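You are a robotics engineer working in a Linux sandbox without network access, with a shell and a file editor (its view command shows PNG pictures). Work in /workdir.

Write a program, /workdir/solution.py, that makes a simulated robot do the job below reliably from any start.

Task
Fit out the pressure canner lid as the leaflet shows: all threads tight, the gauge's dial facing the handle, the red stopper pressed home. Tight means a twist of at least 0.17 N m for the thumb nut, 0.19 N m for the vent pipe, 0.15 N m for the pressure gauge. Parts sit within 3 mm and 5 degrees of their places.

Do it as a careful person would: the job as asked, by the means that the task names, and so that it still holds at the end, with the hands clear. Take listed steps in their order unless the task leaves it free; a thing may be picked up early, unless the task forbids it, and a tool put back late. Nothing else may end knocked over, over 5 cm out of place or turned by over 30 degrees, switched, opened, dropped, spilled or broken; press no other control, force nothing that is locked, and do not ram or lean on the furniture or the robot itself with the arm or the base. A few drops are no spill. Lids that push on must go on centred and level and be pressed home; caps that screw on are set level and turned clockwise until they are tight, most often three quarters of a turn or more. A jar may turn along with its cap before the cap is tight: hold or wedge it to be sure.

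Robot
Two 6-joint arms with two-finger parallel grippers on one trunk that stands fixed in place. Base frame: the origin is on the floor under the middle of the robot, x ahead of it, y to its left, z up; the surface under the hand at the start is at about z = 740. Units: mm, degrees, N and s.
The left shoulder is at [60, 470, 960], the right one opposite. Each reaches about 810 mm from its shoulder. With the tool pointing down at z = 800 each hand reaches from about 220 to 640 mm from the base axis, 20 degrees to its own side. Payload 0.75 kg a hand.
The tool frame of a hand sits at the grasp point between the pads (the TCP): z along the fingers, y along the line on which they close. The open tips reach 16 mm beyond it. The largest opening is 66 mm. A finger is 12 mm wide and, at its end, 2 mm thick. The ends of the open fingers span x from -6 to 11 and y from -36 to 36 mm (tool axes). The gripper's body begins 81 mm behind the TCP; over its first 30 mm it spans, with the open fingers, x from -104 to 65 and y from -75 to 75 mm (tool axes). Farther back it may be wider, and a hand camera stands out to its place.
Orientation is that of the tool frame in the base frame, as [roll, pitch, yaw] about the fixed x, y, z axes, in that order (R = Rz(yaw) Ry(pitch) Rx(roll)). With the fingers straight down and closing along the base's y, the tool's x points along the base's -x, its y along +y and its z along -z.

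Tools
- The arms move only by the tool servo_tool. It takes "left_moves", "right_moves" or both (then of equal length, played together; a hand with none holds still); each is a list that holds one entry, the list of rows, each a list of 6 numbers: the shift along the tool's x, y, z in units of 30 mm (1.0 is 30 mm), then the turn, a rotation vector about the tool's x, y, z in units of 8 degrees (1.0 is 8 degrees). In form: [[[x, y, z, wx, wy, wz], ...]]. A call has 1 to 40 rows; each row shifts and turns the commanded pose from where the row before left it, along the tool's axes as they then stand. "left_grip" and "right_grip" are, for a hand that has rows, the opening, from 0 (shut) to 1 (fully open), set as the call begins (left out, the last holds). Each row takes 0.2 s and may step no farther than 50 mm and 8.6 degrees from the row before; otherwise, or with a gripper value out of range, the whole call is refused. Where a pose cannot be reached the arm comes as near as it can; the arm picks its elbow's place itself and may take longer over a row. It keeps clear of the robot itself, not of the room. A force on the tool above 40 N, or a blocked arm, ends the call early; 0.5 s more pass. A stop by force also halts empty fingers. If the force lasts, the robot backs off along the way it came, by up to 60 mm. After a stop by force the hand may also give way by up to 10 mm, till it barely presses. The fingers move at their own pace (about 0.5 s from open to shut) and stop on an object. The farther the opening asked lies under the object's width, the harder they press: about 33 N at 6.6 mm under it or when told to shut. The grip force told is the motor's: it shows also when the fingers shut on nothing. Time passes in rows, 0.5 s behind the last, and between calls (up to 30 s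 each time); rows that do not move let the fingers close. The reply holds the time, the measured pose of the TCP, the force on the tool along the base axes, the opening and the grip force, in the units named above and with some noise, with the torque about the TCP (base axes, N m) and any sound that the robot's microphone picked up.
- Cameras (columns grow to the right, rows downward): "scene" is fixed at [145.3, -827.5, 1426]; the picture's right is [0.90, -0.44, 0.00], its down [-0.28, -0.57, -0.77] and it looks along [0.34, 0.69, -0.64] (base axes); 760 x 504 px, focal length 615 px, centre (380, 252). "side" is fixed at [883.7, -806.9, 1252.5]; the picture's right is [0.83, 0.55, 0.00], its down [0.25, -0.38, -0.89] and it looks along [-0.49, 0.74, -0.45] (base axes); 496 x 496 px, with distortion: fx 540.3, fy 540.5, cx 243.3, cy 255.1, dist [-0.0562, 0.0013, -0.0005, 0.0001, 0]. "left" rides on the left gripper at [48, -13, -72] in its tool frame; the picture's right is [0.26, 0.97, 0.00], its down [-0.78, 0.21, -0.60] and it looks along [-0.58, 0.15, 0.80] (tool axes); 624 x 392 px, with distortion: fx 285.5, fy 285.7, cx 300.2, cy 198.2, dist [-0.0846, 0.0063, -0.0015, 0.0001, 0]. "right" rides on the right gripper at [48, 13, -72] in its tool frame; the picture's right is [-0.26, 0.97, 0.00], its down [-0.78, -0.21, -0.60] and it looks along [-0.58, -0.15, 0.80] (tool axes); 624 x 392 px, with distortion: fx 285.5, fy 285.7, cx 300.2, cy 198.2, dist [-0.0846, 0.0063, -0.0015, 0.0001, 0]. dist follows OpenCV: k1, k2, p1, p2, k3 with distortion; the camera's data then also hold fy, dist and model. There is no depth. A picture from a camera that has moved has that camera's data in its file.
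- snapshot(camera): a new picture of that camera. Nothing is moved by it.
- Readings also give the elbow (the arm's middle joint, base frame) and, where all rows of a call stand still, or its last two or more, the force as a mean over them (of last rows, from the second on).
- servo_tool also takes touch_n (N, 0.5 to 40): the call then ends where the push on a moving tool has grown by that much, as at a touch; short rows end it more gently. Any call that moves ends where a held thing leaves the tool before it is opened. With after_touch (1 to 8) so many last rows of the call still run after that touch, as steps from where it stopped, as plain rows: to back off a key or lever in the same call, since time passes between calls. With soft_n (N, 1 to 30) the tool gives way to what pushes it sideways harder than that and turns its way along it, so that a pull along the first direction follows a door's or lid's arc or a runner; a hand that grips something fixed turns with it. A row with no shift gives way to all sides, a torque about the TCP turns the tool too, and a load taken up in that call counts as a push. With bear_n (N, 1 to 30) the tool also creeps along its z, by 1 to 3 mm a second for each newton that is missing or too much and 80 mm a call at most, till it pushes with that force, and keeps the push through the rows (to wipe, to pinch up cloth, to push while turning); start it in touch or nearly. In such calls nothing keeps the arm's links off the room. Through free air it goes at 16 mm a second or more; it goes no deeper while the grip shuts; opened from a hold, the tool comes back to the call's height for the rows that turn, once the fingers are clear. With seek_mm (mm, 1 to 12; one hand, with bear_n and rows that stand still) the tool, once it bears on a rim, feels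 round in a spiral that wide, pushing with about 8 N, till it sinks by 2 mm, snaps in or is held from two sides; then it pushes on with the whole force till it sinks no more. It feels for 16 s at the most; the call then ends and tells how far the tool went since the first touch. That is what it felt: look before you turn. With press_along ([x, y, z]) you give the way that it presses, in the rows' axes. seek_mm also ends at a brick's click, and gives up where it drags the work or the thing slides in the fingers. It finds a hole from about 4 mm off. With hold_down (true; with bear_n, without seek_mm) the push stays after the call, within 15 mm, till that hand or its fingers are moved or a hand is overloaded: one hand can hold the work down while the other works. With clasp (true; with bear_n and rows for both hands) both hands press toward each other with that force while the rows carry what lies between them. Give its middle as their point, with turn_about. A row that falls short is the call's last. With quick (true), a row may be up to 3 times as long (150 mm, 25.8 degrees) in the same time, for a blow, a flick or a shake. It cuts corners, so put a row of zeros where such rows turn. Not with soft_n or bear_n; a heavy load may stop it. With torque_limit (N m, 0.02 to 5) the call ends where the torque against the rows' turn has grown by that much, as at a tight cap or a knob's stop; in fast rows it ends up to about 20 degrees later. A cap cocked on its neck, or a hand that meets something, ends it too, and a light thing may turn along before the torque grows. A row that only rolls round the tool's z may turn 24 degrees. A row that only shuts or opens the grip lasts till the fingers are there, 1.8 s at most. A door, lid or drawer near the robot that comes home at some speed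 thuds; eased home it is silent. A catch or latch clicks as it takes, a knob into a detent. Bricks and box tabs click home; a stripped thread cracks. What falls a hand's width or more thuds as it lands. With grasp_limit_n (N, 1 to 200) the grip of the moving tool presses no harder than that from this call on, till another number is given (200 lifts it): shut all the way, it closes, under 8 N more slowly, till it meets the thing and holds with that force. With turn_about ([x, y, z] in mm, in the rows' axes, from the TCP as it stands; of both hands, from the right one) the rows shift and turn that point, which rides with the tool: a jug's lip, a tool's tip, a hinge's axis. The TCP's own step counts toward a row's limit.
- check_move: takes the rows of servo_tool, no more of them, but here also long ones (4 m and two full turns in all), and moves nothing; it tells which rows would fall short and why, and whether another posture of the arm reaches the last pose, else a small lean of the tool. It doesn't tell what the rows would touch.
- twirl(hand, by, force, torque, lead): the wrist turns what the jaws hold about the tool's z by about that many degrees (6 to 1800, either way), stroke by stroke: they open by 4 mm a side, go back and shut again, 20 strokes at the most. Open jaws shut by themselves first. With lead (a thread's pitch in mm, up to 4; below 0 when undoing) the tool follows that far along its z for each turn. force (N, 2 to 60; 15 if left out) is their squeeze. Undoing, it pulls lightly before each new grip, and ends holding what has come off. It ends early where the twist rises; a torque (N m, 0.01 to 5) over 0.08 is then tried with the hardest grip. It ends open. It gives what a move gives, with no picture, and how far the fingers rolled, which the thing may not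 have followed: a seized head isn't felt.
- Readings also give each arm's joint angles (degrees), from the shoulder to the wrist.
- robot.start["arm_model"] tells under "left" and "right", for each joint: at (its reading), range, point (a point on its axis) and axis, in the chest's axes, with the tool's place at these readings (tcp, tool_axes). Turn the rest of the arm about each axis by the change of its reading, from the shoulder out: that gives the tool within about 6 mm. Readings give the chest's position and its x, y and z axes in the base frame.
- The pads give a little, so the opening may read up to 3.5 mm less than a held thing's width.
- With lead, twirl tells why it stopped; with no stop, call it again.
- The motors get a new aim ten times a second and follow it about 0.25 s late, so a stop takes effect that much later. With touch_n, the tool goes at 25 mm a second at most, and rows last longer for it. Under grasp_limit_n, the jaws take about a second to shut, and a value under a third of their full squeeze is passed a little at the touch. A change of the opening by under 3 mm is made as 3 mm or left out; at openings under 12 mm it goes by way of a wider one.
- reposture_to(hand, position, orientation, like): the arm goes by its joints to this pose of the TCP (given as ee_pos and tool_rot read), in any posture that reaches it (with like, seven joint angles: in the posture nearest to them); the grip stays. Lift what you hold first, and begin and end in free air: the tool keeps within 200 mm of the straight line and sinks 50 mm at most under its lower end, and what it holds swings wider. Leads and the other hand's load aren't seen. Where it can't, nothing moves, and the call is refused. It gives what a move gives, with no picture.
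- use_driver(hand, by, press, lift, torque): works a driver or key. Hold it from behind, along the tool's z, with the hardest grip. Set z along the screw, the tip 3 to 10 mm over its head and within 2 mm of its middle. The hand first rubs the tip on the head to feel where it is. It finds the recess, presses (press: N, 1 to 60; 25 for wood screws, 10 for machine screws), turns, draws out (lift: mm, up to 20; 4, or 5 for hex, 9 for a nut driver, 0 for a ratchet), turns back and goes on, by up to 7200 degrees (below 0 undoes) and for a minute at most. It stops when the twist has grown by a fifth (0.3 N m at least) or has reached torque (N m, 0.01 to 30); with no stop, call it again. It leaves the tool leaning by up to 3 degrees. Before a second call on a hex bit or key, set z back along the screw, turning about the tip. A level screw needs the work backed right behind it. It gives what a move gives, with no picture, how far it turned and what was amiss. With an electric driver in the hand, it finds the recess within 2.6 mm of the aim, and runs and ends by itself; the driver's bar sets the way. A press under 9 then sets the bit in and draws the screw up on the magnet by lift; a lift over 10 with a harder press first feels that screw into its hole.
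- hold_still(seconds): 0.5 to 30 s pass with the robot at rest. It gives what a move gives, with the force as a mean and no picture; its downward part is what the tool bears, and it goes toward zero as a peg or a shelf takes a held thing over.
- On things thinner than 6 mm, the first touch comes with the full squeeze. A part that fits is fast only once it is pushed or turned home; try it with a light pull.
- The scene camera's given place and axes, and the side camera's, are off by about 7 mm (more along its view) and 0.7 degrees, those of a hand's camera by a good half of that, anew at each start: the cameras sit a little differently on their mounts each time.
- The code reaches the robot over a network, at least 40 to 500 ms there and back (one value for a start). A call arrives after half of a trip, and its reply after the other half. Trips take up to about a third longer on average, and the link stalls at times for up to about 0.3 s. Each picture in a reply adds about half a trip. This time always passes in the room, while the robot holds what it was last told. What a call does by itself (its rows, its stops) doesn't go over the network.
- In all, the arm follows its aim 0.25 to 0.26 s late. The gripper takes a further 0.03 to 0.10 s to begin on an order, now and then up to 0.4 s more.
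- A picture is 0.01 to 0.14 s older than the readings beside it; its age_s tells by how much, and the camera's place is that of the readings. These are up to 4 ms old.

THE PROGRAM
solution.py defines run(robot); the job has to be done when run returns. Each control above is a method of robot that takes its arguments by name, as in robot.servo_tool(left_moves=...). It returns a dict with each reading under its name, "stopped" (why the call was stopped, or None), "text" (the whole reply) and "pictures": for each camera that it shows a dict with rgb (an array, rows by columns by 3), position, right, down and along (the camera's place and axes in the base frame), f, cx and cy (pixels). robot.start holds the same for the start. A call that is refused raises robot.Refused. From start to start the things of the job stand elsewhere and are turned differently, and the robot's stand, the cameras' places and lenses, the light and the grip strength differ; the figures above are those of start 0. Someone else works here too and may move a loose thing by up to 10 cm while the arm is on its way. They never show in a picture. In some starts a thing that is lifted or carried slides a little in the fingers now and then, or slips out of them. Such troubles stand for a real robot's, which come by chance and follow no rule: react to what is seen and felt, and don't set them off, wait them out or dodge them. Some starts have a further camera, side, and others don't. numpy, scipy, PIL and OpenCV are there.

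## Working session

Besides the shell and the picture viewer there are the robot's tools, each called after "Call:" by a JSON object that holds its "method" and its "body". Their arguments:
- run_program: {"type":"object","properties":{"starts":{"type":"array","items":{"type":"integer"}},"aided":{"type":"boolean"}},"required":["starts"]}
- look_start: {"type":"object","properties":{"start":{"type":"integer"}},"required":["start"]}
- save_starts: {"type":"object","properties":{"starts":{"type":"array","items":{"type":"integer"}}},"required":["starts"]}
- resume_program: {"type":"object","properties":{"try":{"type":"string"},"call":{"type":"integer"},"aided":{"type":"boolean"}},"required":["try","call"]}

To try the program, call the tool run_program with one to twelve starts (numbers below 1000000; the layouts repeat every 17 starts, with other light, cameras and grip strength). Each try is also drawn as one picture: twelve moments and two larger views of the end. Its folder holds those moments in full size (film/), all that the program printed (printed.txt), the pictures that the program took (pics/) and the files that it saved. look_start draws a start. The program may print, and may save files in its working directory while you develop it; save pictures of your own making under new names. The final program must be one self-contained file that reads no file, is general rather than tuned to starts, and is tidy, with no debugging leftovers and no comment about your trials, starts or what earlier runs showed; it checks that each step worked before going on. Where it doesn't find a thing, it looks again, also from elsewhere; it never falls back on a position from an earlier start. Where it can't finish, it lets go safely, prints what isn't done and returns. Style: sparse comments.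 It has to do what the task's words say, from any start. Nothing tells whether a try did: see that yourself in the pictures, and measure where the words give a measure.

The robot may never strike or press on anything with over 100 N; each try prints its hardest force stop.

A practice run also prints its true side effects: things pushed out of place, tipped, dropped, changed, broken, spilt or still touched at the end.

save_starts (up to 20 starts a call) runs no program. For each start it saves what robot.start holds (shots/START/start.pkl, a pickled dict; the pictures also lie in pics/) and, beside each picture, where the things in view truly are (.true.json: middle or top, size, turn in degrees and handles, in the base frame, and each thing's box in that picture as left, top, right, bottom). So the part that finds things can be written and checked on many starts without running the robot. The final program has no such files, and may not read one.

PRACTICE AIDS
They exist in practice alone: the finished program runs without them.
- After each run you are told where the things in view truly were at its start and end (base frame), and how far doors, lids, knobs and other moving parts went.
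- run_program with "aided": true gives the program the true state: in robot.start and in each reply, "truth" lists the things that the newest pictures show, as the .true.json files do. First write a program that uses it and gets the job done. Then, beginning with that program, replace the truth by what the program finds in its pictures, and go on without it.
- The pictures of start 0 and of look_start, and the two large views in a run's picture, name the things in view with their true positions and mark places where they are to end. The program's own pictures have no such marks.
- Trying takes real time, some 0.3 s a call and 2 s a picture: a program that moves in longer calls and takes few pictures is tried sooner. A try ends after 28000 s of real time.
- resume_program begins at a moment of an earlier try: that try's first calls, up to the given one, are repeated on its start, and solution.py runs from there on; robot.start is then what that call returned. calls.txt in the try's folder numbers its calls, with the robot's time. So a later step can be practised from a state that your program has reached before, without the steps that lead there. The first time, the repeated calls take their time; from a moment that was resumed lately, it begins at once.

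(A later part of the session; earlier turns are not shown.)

View /workdir/v/a.png

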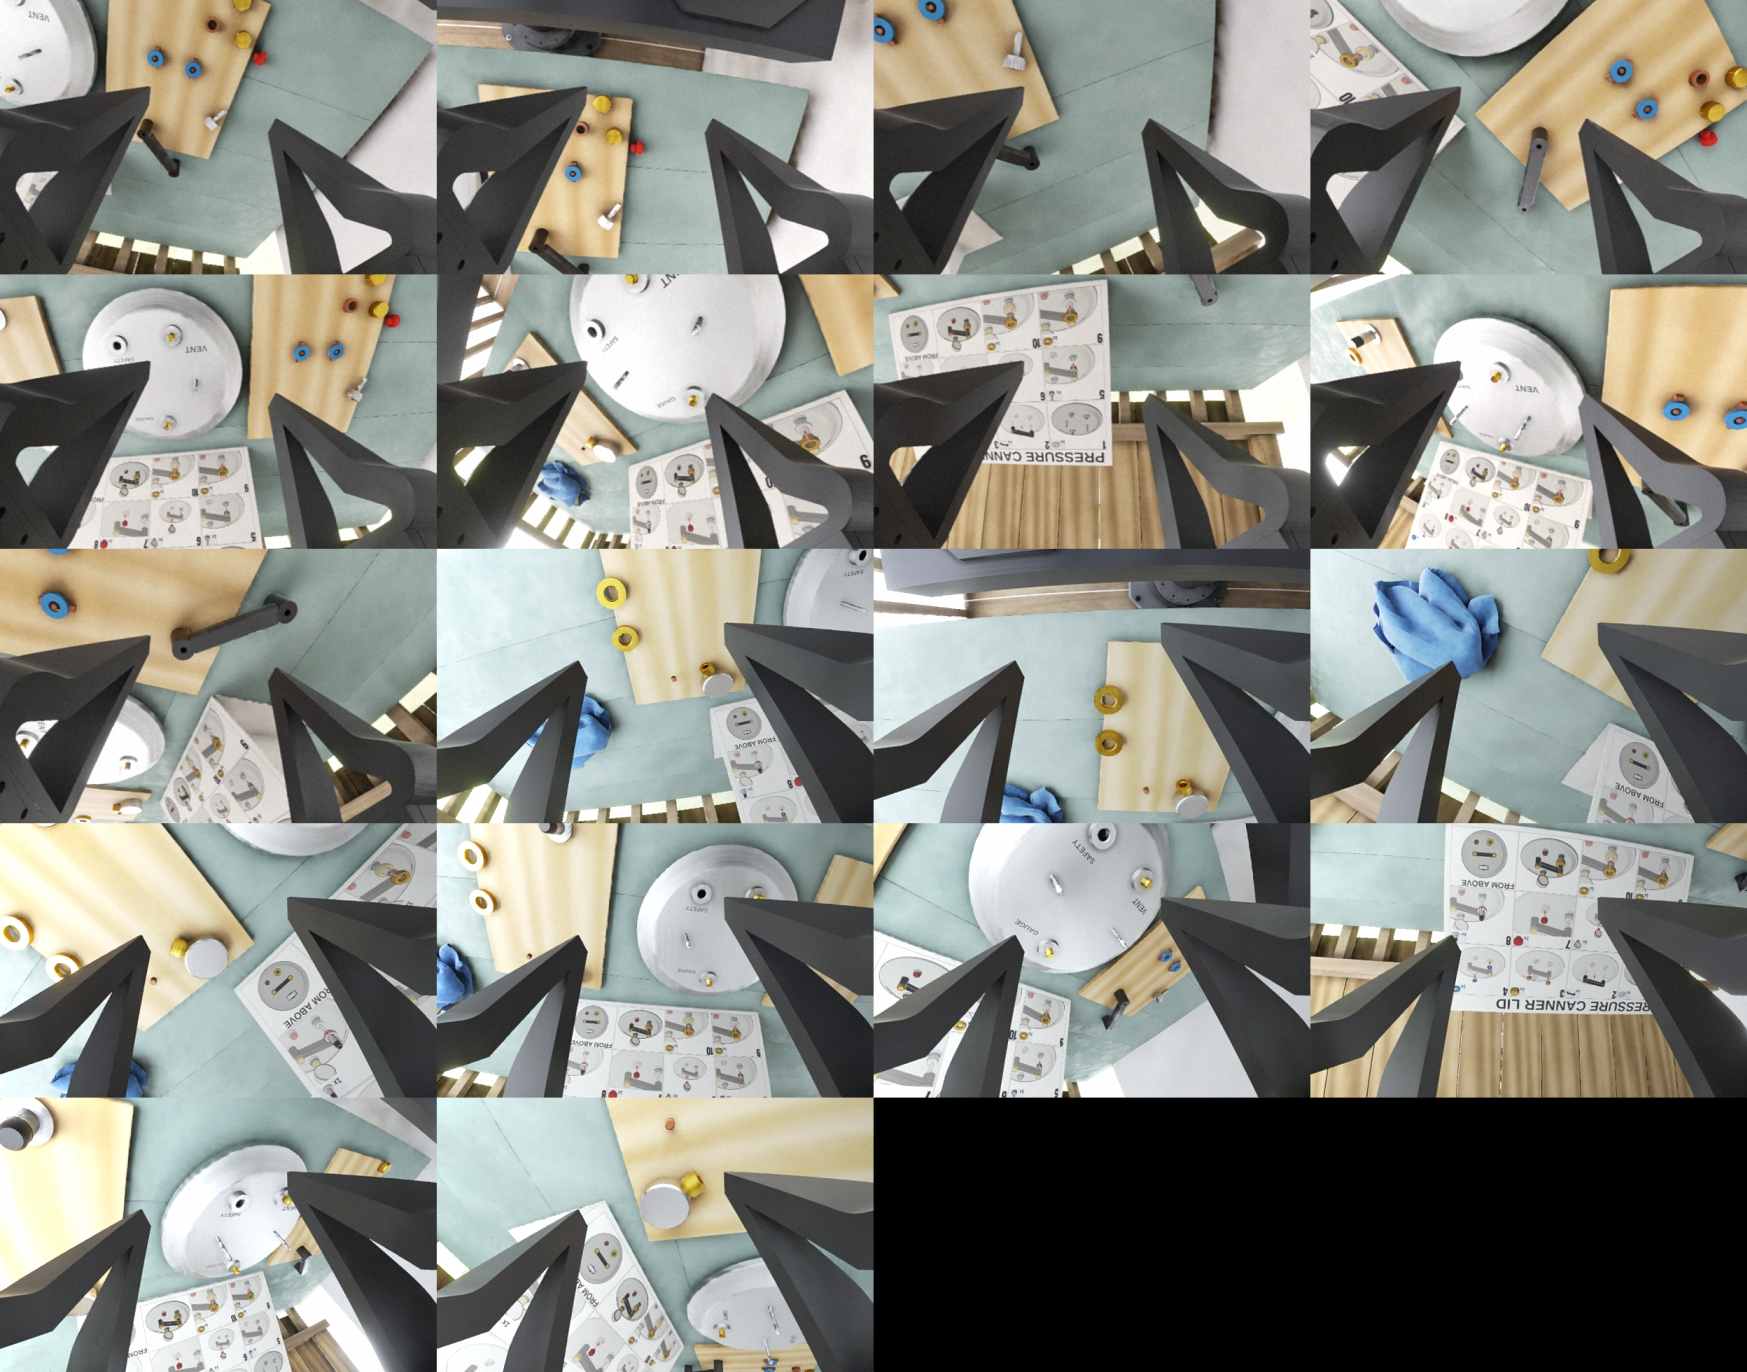

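View /workdir/v/b.png

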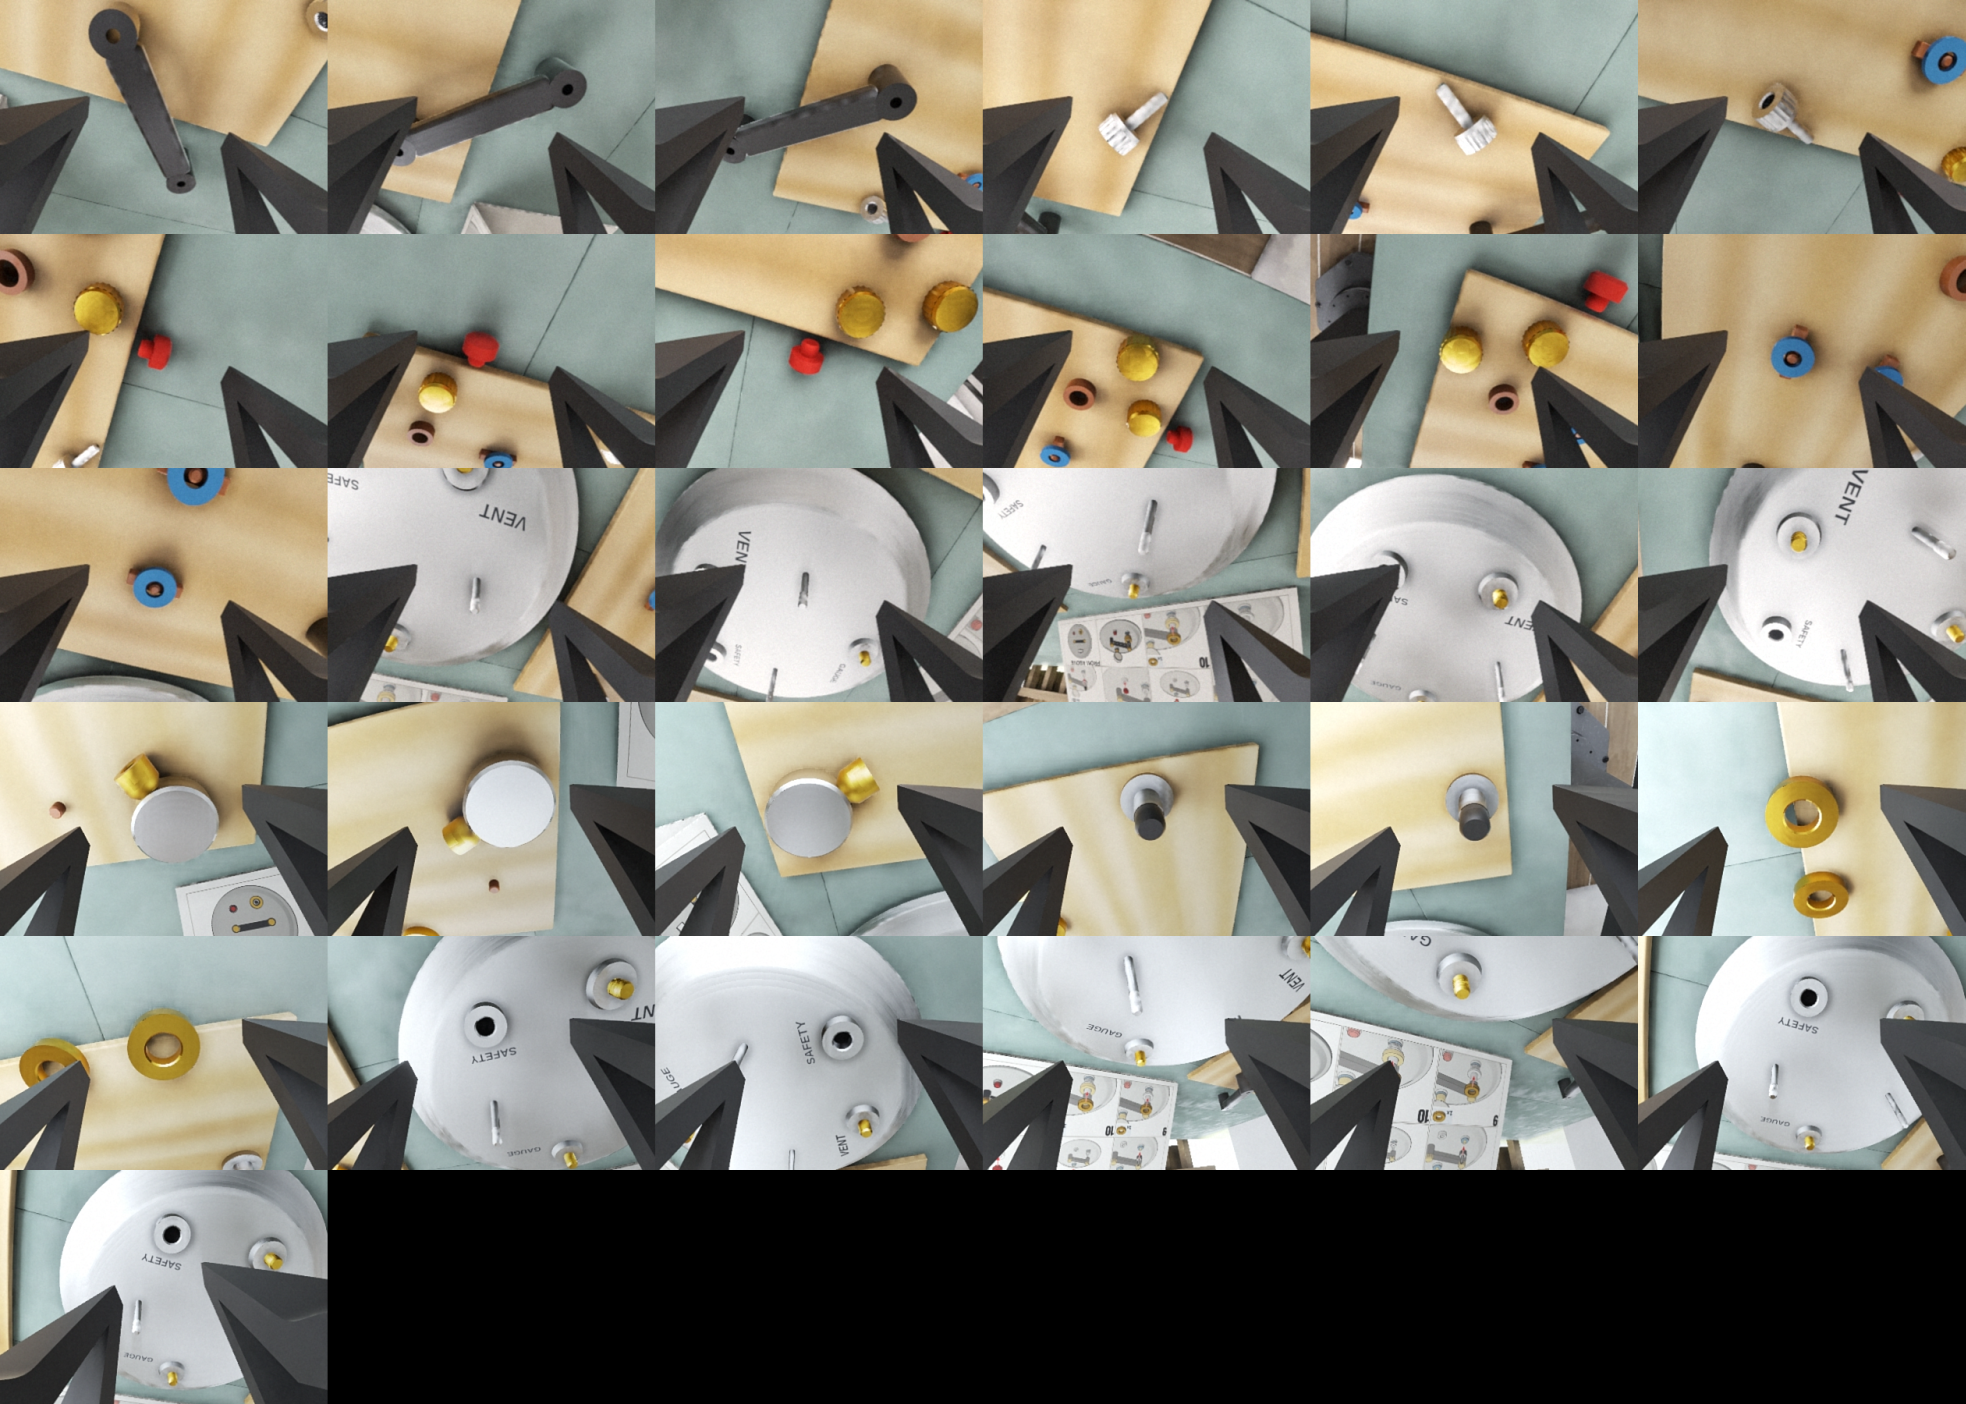

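```bash
cd /workdir && ls -la . src dev runs && cat src/a_base.py
```

```text
.:
total 64
drwxr-xr-x  9 agent agent  4096 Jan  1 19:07 .
drwxr-xr-x 22 root  root   4096 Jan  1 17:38 ..
drwxr-xr-x  2 agent agent  4096 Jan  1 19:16 dev
drwxr-xr-x  2 agent agent  4096 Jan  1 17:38 pics
drwxr-xr-x  7 agent agent  4096 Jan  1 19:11 runs
drwxr-xr-x 19 agent agent  4096 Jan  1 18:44 shots
-rw-r--r--  1 agent agent 25520 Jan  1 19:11 solution.py
drwxr-xr-x  2 agent agent  4096 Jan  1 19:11 src
drwxr-xr-x  3 agent agent  4096 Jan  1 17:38 start0
drwxr-xr-x  2 agent agent  4096 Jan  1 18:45 v

dev:
total 76
drwxr-xr-x 2 agent agent 4096 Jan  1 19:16 .
drwxr-xr-x 9 agent agent 4096 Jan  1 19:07 ..
-rw-r--r-- 1 agent agent 1416 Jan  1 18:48 base0.py
-rw-r--r-- 1 agent agent  533 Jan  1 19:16 cal_7.pkl
-rw-r--r-- 1 agent agent  593 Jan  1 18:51 cam.py
-rw-r--r-- 1 agent agent 2744 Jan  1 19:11 e5.py
-rw-r--r-- 1 agent agent 1973 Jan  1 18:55 fit1.py
-rw-r--r-- 1 agent agent 1207 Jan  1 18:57 kin.py
-rw-r--r-- 1 agent agent 1238 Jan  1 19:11 lib.py
-rwxr-xr-x 1 agent agent  131 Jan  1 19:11 mk.sh
-rw-r--r-- 1 agent agent  600 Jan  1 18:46 mont.py
-rw-r--r-- 1 agent agent  821 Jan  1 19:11 rec.py
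-rw-r--r-- 1 agent agent 4933 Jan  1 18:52 sfm.py
-rw-r--r-- 1 agent agent 1032 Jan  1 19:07 t1.py
-rw-r--r-- 1 agent agent 1011 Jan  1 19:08 t2.py
-rw-r--r-- 1 agent agent  828 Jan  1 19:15 t3.py
-rw-r--r-- 1 agent agent  796 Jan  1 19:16 t4.py
-rw-r--r-- 1 agent agent  509 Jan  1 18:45 truth.py

runs:
total 28
drwxr-xr-x 7 agent agent 4096 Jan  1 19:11 .
drwxr-xr-x 9 agent agent 4096 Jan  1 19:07 ..
drwxr-xr-x 4 agent agent 4096 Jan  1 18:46 002_start0
drwxr-xr-x 4 agent agent 4096 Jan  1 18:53 003_start3
drwxr-xr-x 4 agent agent 4096 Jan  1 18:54 003_start7
drwxr-xr-x 4 agent agent 4096 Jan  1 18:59 004_start7
drwxr-xr-x 4 agent agent 4096 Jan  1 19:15 005_start7

src:
total 36
drwxr-xr-x 2 agent agent 4096 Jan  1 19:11 .
drwxr-xr-x 9 agent agent 4096 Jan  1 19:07 ..
-rw-r--r-- 1 agent agent 5229 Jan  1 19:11 a_base.py
-rw-r--r-- 1 agent agent 9635 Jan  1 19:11 b_calib.py
-rw-r--r-- 1 agent agent 7091 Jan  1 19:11 c_arm.py
"""Fits out a pressure canner lid with two arms. Lengths in mm, angles in degrees."""
import itertools

import cv2
import numpy as np
from scipy import ndimage, sparse
from scipy.spatial.transform import Rotation

HANDS = ('left', 'right')
EX, EY, EZ = np.eye(3)
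TABLE_Z, BOARD_Z = 740.0, 750.0


class Trouble(Exception):
    """A step did not work."""


# ---------------------------------------------------------------- geometry

def unit(v):
    v = np.asarray(v, float)
    return v / np.maximum(np.linalg.norm(v, axis=-1, keepdims=True), 1e-12)


def norm(v):
    return float(np.linalg.norm(v))


def cross(a, b):
    return np.array([a[1] * b[2] - a[2] * b[1], a[2] * b[0] - a[0] * b[2], a[0] * b[1] - a[1] * b[0]])


def skew(v):
    s = np.zeros(v.shape[:-1] + (3, 3))
    s[..., 2, 1], s[..., 0, 2], s[..., 1, 0] = v[..., 0], v[..., 1], v[..., 2]
    return s - np.swapaxes(s, -1, -2)


def rot(vector):
    return cv2.Rodrigues(np.radians(np.asarray(vector, float)))[0]


def rotvec(matrix):
    return Rotation.from_matrix(matrix).as_rotvec(degrees=True)


def wrap(angle, period=360.0):
    return (angle + period / 2) % period - period / 2


def heading(v):
    return float(np.degrees(np.arctan2(v[1], v[0])))


def bearing(angle):
    return np.array([np.cos(np.radians(angle)), np.sin(np.radians(angle)), 0.0])


def angle_between(a, b):
    return float(np.degrees(np.arccos(np.clip(unit(a) @ unit(b), -1, 1))))


def pose(position=(0, 0, 0), rotation=None):
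    t = np.eye(4)
    t[:3, 3] = position
    if rotation is not None:
        t[:3, :3] = rotation
    return t


def inverse(t):
    return pose(-t[:3, :3].T @ t[:3, 3], t[:3, :3].T)


def apply(t, points):
    return np.asarray(points, float) @ t[:3, :3].T + t[:3, 3]


def shifted(t, by):
    return pose(by) @ t


def turned(t, vector, about):
    return pose(about, rot(vector)) @ pose(-np.asarray(about, float)) @ t


def blend(a, b, share):
    turn = rotvec(b[:3, :3] @ a[:3, :3].T)
    return pose(a[:3, 3] + share * (b[:3, 3] - a[:3, 3]), rot(share * turn) @ a[:3, :3])


def frame_along(z, x=EX):
    """A rotation with this z axis and its x axis as near to x as can be."""
    z = unit(z)
    y = cross(z, x)
    y = unit(y if norm(y) > 1e-6 else cross(z, EY))
    return np.column_stack([cross(y, z), y, z])


def pointing_down(facing, lean=0.0):
    """Tool axes: the camera looks toward `facing`, and the fingers lean that way by `lean`."""
    return rot(facing * EZ) @ rot(-lean * EY) @ np.diag([-1.0, 1.0, -1.0])


# ---------------------------------------------------------------- kinematics

UPPER_ARM = np.array([59.55, 0.0, 300.0])
FOREARM, HAND_LENGTH = 300.0, 199.7
JOINT_LOW = np.array([-172.0, -100.0, 8.0, -150.0, 12.0, -171.0])
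JOINT_HIGH = np.array([172.0, 68.0, 154.0, 150.0, 123.0, 171.0])


class Chain:
    """The six joints of one arm."""

    def __init__(self, hand):
        self.side = 1.0 if hand == 'left' else -1.0
        self.shoulder = np.array([60.0, 470.0 * self.side, 960.0])
        roll = -self.side * EZ
        self.axes = np.array([roll, EY, EY, roll, EY, roll])
        self.links = np.array([0 * EZ, UPPER_ARM, 0 * EZ, FOREARM * EZ, 0 * EZ, HAND_LENGTH * EZ])

    def frames(self, q):
        """The tool's pose, and a point and the axis of each joint."""
        r, p, points, axes = np.eye(3), self.shoulder, [], []
        for angle, axis, link in zip(q, self.axes, self.links):
            points.append(p)
            axes.append(r @ axis)
            r = r @ rot(angle * axis)
            p = p + r @ link
        return pose(p, r), np.array(points), np.array(axes)

    def forward(self, q):
        return self.frames(q)[0]

    def solve(self, tool, stretch=False):
        """Joint angles for a pose, elbow up. Beyond the arm's length: None, or the stretched arm."""
        wrist = tool[:3, 3] - HAND_LENGTH * tool[:3, 2] - self.shoulder
        upper, span = norm(UPPER_ARM), norm(wrist)
        cosine = (span ** 2 - upper ** 2 - FOREARM ** 2) / (2 * upper * FOREARM)
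        if abs(cosine) > 1 and not stretch:
            return None
        cosine = np.clip(cosine, -1, 1)
        bend, offset = np.arccos(cosine), np.arctan2(UPPER_ARM[0], UPPER_ARM[2])
        lift = np.arctan2(norm(wrist[:2]), wrist[2]) - np.arctan2(FOREARM * np.sin(bend), upper + FOREARM * cosine)
        waist, shoulder, elbow = heading(wrist), np.degrees(lift - offset), np.degrees(bend + offset)
        r = (rot(waist * EZ) @ rot((shoulder + elbow) * EY)).T @ tool[:3, :3]
        forearm, pitch, roll = np.degrees(
            [np.arctan2(r[1, 2], r[0, 2]), np.arccos(np.clip(r[2, 2], -1, 1)), np.arctan2(r[2, 1], -r[2, 0])])
        return np.array([-self.side * waist, shoulder, elbow, -self.side * forearm, pitch, -self.side * roll])

    def gravity(self, q):
        """The joints' torques (N m) under the arm's own weight, roughly."""
        tool, points, axes = self.frames(q)
        masses = [(0.8, (points[1] + points[2]) / 2, 1), (0.8, (points[2] + points[4]) / 2, 2),
                  (0.9, points[4] + 75 * tool[:3, 2], 5)]
        return np.array([sum(cross(c - points[j], -9.8e-3 * m * EZ) @ axes[j] for m, c, last in masses if j <= last)
                         for j in range(6)])
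```

```bash
cd /workdir && cat src/b_calib.py src/c_arm.py
```

```text
# ---------------------------------------------------------------- cameras and calibration

CAMERA_MOUNT = {'left': pose([48.35, -12.85, -72.3], rot([-31.17, -23.98, 72.40])),
                'right': pose([48.35, 12.85, -72.3], rot([-25.68, -33.38, 100.87]))}


class ArmModel:
    """Where an arm's tool and camera truly are, given its motor readings."""

    # joint offsets, joint sag per N m, shift and turn of the camera on its mount, shift of the shoulder
    SPREAD = np.array([1.5, 1, 1, 3, 3, 3, 1e-3, 0.02, 0.03, 0.1, 0.2, 1e-3, 5, 5, 5, 0.45, 0.45, 0.45, 1, 1, 1])

    def __init__(self, hand):
        self.hand, self.chain, self.values = hand, Chain(hand), np.zeros(len(self.SPREAD))

    def true_angles(self, q):
        return q + self.values[:6] + self.values[6:12] * self.chain.gravity(q)

    def tool(self, q):
        return shifted(self.chain.forward(self.true_angles(q)), self.values[18:])

    def mount(self):
        nominal = CAMERA_MOUNT[self.hand]
        return pose(nominal[:3, 3] + self.values[12:15], rot(self.values[15:18]) @ nominal[:3, :3])

    def motor_angles(self, tool):
        """The readings at which the tool is truly at this pose, or None."""
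        q = self.chain.solve(shifted(tool, -self.values[18:]))
        return None if q is None else q - self.values[:6] - self.values[6:12] * self.chain.gravity(q)

    def camera_slopes(self, q):
        """The camera's pose, and how it turns (rad) and shifts with each of the values."""
        tool, points, axes = self.chain.frames(self.true_angles(q))
        camera = tool @ self.mount()
        joints = np.radians(np.vstack([axes.T, np.cross(axes, camera[:3, 3] - points).T]))
        none = np.zeros((3, 3))
        mount = np.block([[none, np.radians(tool[:3, :3]), none], [tool[:3, :3], none, np.eye(3)]])
        return shifted(camera, self.values[18:]), np.hstack([joints, joints * self.chain.gravity(q), mount])


class View:
    """One picture of a hand's camera, with the readings that belong to it."""

    def __init__(self, picture, model, opening):
        self.rgb, self.model, self.opening = np.asarray(picture['rgb']), model, opening
        axes = Rotation.from_matrix(np.column_stack([picture[k] for k in ('right', 'down', 'along')])).as_matrix()
        self.q = model.chain.solve(pose(picture['position'], axes) @ inverse(CAMERA_MOUNT[model.hand]), True)
        self.matrix = np.array([[picture['f'], 0, picture['cx']], [0, picture.get('fy', picture['f']), picture['cy']],
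                                [0, 0, 1.0]])
        self.dist = np.array(picture.get('dist', np.zeros(5)), float)
        self.shape = self.rgb.shape[:2]
        self.update()

    def update(self):
        self.tool = self.model.tool(self.q)
        self.camera = self.tool @ self.model.mount()
        self.eye = self.camera[:3, 3]

    def project(self, points):
        """Pixels of points; those behind the camera or far beside it land outside the picture."""
        local = (np.asarray(points, float) - self.eye) @ self.camera[:3, :3]
        depth = np.maximum(local[..., 2], 1e-3)
        x, y = local[..., 0] / depth, local[..., 1] / depth
        r2 = np.minimum(x * x + y * y, 4.0)
        k1, k2, p1, p2, k3 = self.dist
        gain = 1 + r2 * (k1 + r2 * (k2 + r2 * k3))
        xc, yc = np.clip(x, -2, 2), np.clip(y, -2, 2)
        u = x * gain + 2 * p1 * xc * yc + p2 * (r2 + 2 * xc * xc)
        v = y * gain + 2 * p2 * xc * yc + p1 * (r2 + 2 * yc * yc)
        return np.clip(np.stack([u, v], -1) * np.diag(self.matrix)[:2] + self.matrix[:2, 2], -5e3, 5e3)

    def undistort(self, pixels):
        pixels = np.asarray(pixels, float).reshape(-1, 1, 2)
        return cv2.undistortPointsIter(pixels, self.matrix, self.dist, None, None, (3, 20, 1e-6))[:, 0]

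    def rays(self, pixels):
        flat = self.undistort(pixels)
        return unit(np.column_stack([flat, np.ones(len(flat))]) @ self.camera[:3, :3].T)

    def on_level(self, pixels, z):
        rays = self.rays(pixels)
        return self.eye + rays * ((z - self.eye[2]) / np.minimum(rays[:, 2], -1e-3))[:, None]


def feature_tracks(views, masks):
    """Points seen in three views or more: rough places, and rows of (view, point, x, y)."""
    sift = cv2.SIFT_create(1200, contrastThreshold=0.015, enable_precise_upscale=True)
    found = []
    for view, mask in zip(views, masks):
        keys, marks = sift.detectAndCompute(cv2.cvtColor(view.rgb, cv2.COLOR_RGB2GRAY), mask.astype(np.uint8))
        if len(keys) < 10:
            found.append(None)
            continue
        pixels, spot = np.unique(np.array([k.pt for k in keys]), axis=0, return_inverse=True)
        marks = np.sqrt(marks / marks.sum(1, keepdims=True))
        found.append((view.undistort(pixels), view.rays(pixels), spot.ravel(), marks))
    parent = {}

    def root(a):
        while parent.setdefault(a, a) != a:
            a = parent[a]
        return a

    for i, j in itertools.combinations([k for k, f in enumerate(found) if f], 2):
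        (flat_i, rays_i, spot_i, marks_i), (flat_j, rays_j, spot_j, marks_j) = found[i], found[j]
        plane = unit(np.cross(views[i].eye - views[j].eye, rays_i[spot_i]))
        alike = (marks_i @ marks_j.T) * (np.abs(plane @ rays_j[spot_j].T) < 0.2)
        rows, best = np.arange(len(alike)), alike.argmax(1)
        first, mutual = alike[rows, best], alike.argmax(0)[best] == rows
        alike[rows, best] = 0
        good = mutual & (1 - first < 0.6 * (1 - alike.max(1)))
        a, b = spot_i[good], spot_j[best[good]]
        if len(a) < 14:
            continue
        _, keep = cv2.findEssentialMat(flat_i[a], flat_j[b], np.eye(3), cv2.RANSAC, 0.99, 0.003, 300)
        if keep is not None and keep.sum() >= max(12, 0.3 * len(a)):
            for m, n in zip(a[keep[:, 0] > 0], b[keep[:, 0] > 0]):
                parent[root((i, m))] = root((j, n))
    tracks = {}
    for node in list(parent):
        tracks.setdefault(root(node), []).append(node)
    points, seen = [], []
    for track in tracks.values():
        if len(track) < 3 or len({i for i, _ in track}) < len(track):
            continue
        rays, eyes = np.array([found[i][1][m] for i, m in track]), np.array([views[i].eye for i, _ in track])
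        across = np.eye(3) - rays[:, :, None] * rays[:, None]
        if np.linalg.eigvalsh(across.mean(0))[0] < 0.004:
            continue
        point = np.linalg.solve(across.sum(0), np.einsum('nij,nj->i', across, eyes))
        if ((point - eyes) * rays).sum(1).min() > 80:
            seen += [(i, len(points), *found[i][0][m]) for i, m in track]
            points.append(point)
    return np.array(points), np.array(seen)


def adjust(views, points, seen, rounds=22):
    """Fits both arm models and the points to the sightings. Returns the points and each sighting's miss (px)."""
    models = list(dict.fromkeys(v.model for v in views))
    size, count = len(ArmModel.SPREAD), len(views)
    which, point = seen[:, 0].astype(int), seen[:, 1].astype(int)
    play = np.zeros((count, 6))
    stiffness = 1 / np.r_[np.tile(ArmModel.SPREAD, len(models)), np.tile([4e-4] * 3 + [0.15] * 3, count)] ** 2
    focal, rows = views[0].matrix[0, 0], np.repeat(np.arange(2 * len(seen)), 9)
    columns = np.repeat(np.hstack([6 * which[:, None] + np.arange(6), 6 * count + 3 * point[:, None] + np.arange(3)]), 2, 0)
    for step in range(rounds):
        slopes = np.hstack([np.zeros((6 * count, size * len(models))), np.eye(6 * count)])
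        cameras = np.zeros((count, 4, 4))
        for i, view in enumerate(views):
            k = size * models.index(view.model)
            camera, slopes[6 * i:6 * i + 6, k:k + size] = view.model.camera_slopes(view.q)
            cameras[i] = pose(camera[:3, 3] + play[i, 3:], rot(np.degrees(play[i, :3])) @ camera[:3, :3])
        offset, back = points[point] - cameras[which, :3, 3], cameras[which, :3, :3].transpose(0, 2, 1)
        local = np.einsum('nij,nj->ni', back, offset)
        depth = np.maximum(local[:, 2:], 20)
        miss = focal * (local[:, :2] / depth - seen[:, 2:])
        length = np.linalg.norm(miss, axis=1)
        weight = 1 / (0.4 * np.sqrt(1 + (length / max(0.5, 12 * 0.75 ** step)) ** 2))
        lens = np.concatenate([np.eye(2) / depth[:, :, None], -(local[:, :2] / depth ** 2)[:, :, None]], 2)
        by_point = focal * weight[:, None, None] * lens @ back
        blocks = np.concatenate([by_point @ skew(offset), -by_point, by_point], 2)
        jacobian = sparse.csr_matrix((blocks.ravel(), (rows, columns.ravel())))
        by_camera, by_points = jacobian[:, :6 * count], jacobian[:, 6 * count:]
        own = np.tile(1e-5 * np.eye(3), (len(points), 1, 1))
        np.add.at(own, point, by_point.transpose(0, 2, 1) @ by_point)
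        own = sparse.bsr_matrix((np.linalg.inv(own), np.arange(len(points)), np.arange(len(points) + 1)))
        shared, residual = by_camera.T @ by_points, (miss * weight[:, None]).ravel()
        pull = by_points.T @ residual
        normal = slopes.T @ (by_camera.T @ by_camera - shared @ own @ shared.T).toarray() @ slopes + np.diag(stiffness)
        drift = np.r_[np.ravel([m.values for m in models]), play.ravel()]
        change = -np.linalg.solve(normal, slopes.T @ (by_camera.T @ residual - shared @ (own @ pull)) + stiffness * drift)
        points = points - (own @ (pull + shared.T @ (slopes @ change))).reshape(-1, 3)
        for k, model in enumerate(models):
            model.values = model.values + change[size * k:size * (k + 1)]
        play += change[size * len(models):].reshape(-1, 6)
    for view in views:
        view.update()
    return points, length, play, np.linalg.inv(normal)


# ---------------------------------------------------------------- moving an arm

FULL_OPENING = 66.0


class Arm:
    """Moves one arm to true poses, leading each joint by what its friction holds back."""

    def __init__(self, robot, hand):
        self.robot, self.hand, self.model = robot, hand, ArmModel(hand)
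        self.chain, self.side = self.model.chain, self.model.chain.side
        self.bias = np.zeros(6)
        self.lead = {1: np.array([0.15, 0.45, 0.55, 0.15, 0.25, 0.2]),
                     -1: np.array([-0.15, -0.8, -0.45, -0.15, -0.35, -0.2])}
        self.read(robot.start)
        self.aim, self.aim_known = self.motors.copy(), True

    def read(self, reply):
        axes = Rotation.from_euler('xyz', reply[self.hand + '_tool_rot'], degrees=True).as_matrix()
        self.motors = self.chain.solve(pose(reply[self.hand + '_ee_pos'], axes), True)
        self.opening, self.reply = float(reply[self.hand + '_grip_width']), reply
        self.force = np.array(reply[self.hand + '_ft_force'])
        self.torque = np.array(reply[self.hand + '_ft_torque'])

    @property
    def q(self):
        return self.motors + self.bias

    @property
    def tool(self):
        return self.model.tool(self.q)

    def look(self):
        view = View(self.robot.snapshot(camera=self.hand)['pictures'][self.hand], self.model, self.opening)
        self.bias = view.q - self.motors
        return view

    def angles(self, tool):
        """Joint angles for a true pose, or None where the arm can't take it."""
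        q = self.model.motor_angles(tool)
        return q if q is not None and np.all((q >= JOINT_LOW) & (q <= JOINT_HIGH)) else None

    def send(self, aims, opening=None, **options):
        """Plays joint aims as rows. Returns why the call was stopped, or None."""
        rows, last = [], self.chain.forward(self.aim)
        for aim in aims:
            goal = self.chain.forward(aim)
            step = inverse(last) @ goal
            parts = int(max(norm(step[:3, 3]) / 49, norm(rotvec(step[:3, :3])) / 8.5)) + 1
            for target in [blend(last, goal, (k + 1) / parts) for k in range(parts)]:
                step, last = inverse(last) @ target, target
                rows.append(np.r_[step[:3, 3] / 30, rotvec(step[:3, :3]) / 8].tolist())
        stopped = self.play(rows, opening, **options)
        if stopped:
            self.forget_aim()
        else:
            self.aim = np.array(aims[-1])
        return stopped

    def play(self, rows, opening=None, **options):
        if opening is not None:
            options[self.hand + '_grip'] = float(np.clip(opening / FULL_OPENING, 0, 1))
        for k in range(0, len(rows), 40):
            self.read(self.robot.servo_tool(**{self.hand + '_moves': [rows[k:k + 40]]}, **options))
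            if self.reply['stopped']:
                break
        return self.reply['stopped']

    def forget_aim(self):
        self.aim, self.aim_known = self.motors.copy(), False

    def follow(self, path, opening=None, free=True, **options):
        """Runs through joint angles, one a row. In free air, it learns the leads on the way."""
        aims, aim, last = [], self.aim.copy(), self.motors
        way, run = np.zeros(6), np.zeros(6)
        for q in np.array(path) - self.bias:
            step = q - last
            moving = np.abs(step) > 0.03
            run = np.where(moving, np.where(np.sign(step) == way, run, 0) + np.abs(step), run)
            way, last = np.where(moving, np.sign(step), way), np.where(moving, q, last)
            aim = np.where(moving, q + np.where(way > 0, self.lead[1], self.lead[-1]), aim)
            aims.append(aim)
        stopped = self.send(aims, opening, **options)
        if free and not stopped:
            self.learn(way, run)
        return stopped

    def learn(self, way, run):
        lag, sure = self.aim - self.motors, run > 0.5
        if not self.aim_known:
            self.aim = np.where(sure, self.motors + np.where(way > 0, self.lead[1], self.lead[-1]), self.aim)
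            self.aim_known = sure[1:3].all()
            return
        for sign in (1, -1):
            change = np.where((way == sign) & (run > 0.1), np.clip(lag - self.lead[sign], -1, 1), 0)
            self.lead[sign] = self.lead[sign] + np.where(sure, 0.6, 0.4) * change
            self.lead[-sign] = self.lead[-sign] + 0.15 * change

    def line(self, goal, pace=25.0, spin=8.0, start=None):
        """Joint angles along a straight way of the tool."""
        start = self.tool if start is None else start
        step = inverse(start) @ goal
        parts = int(max(norm(step[:3, 3]) / pace, norm(rotvec(step[:3, :3])) / spin)) + 1
        path = [self.model.motor_angles(blend(start, goal, (k + 1) / parts)) for k in range(parts)]
        if any(q is None for q in path):
            raise Trouble('a pose is beyond the reach of the %s arm' % self.hand)
        return path

    def sweep(self, goal, pace=40.0, start=None):
        """Joint angles along a straight way of the joints."""
        start = self.q if start is None else start
        tools = [self.chain.forward(start + (goal - start) * share) for share in np.linspace(0, 1, 7)]
        steps = [inverse(a) @ b for a, b in zip(tools, tools[1:])]
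        parts = int(6 * max(max(norm(s[:3, 3]) / pace, norm(rotvec(s[:3, :3])) / 7.5) for s in steps)) + 1
        return [start + (goal - start) * (k + 1) / parts for k in range(parts)]

    def move(self, goal, pace=25.0, opening=None, free=True, **options):
        return self.follow(self.line(goal, pace), opening, free, **options)

    def settle(self, goal, point=(0, 0, 0), within=0.5, height=1.5, tries=6):
        """Corrects until a point of the tool is where the goal has it. The wrist does the finest steps."""
        for _ in range(tries):
            here, target = apply(self.tool, point), apply(goal, point)
            miss, skewed = target - here, rotvec(goal[:3, :3] @ self.tool[:3, :3].T)
            if norm(miss[:2]) < within and abs(miss[2]) < height and norm(skewed) < 1.0:
                return True
            _, points, axes = self.chain.frames(self.model.true_angles(self.q))
            slopes = np.vstack([np.radians(np.cross(axes, here - points)).T, axes.T])
            weights = 1 / np.array([within, within, height, 1.0, 1.0, 1.0])
            wanted, best = weights * np.r_[miss, skewed], None
            for joints in ([3, 4, 5], [0, 3, 4, 5], [1, 3, 4, 5], [2, 3, 4, 5], [0, 1, 3, 4, 5], [0, 2, 3, 4, 5], range(6)):
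                part = weights[:, None] * slopes[:, joints]
                step = np.linalg.lstsq(part, wanted, rcond=None)[0]
                cost = norm(part @ step - wanted) ** 2 + (0.06 ** 2) * (part ** 2).sum()
                if best is None or cost < best[0]:
                    best = cost, list(joints), step
            q = self.q.copy()
            q[best[1]] += best[2]
            if self.follow([q]):
                break
        return False

    def grip(self, opening, force=200.0):
        self.play([[0.0] * 6], opening, grasp_limit_n=force)
        return self.opening
```

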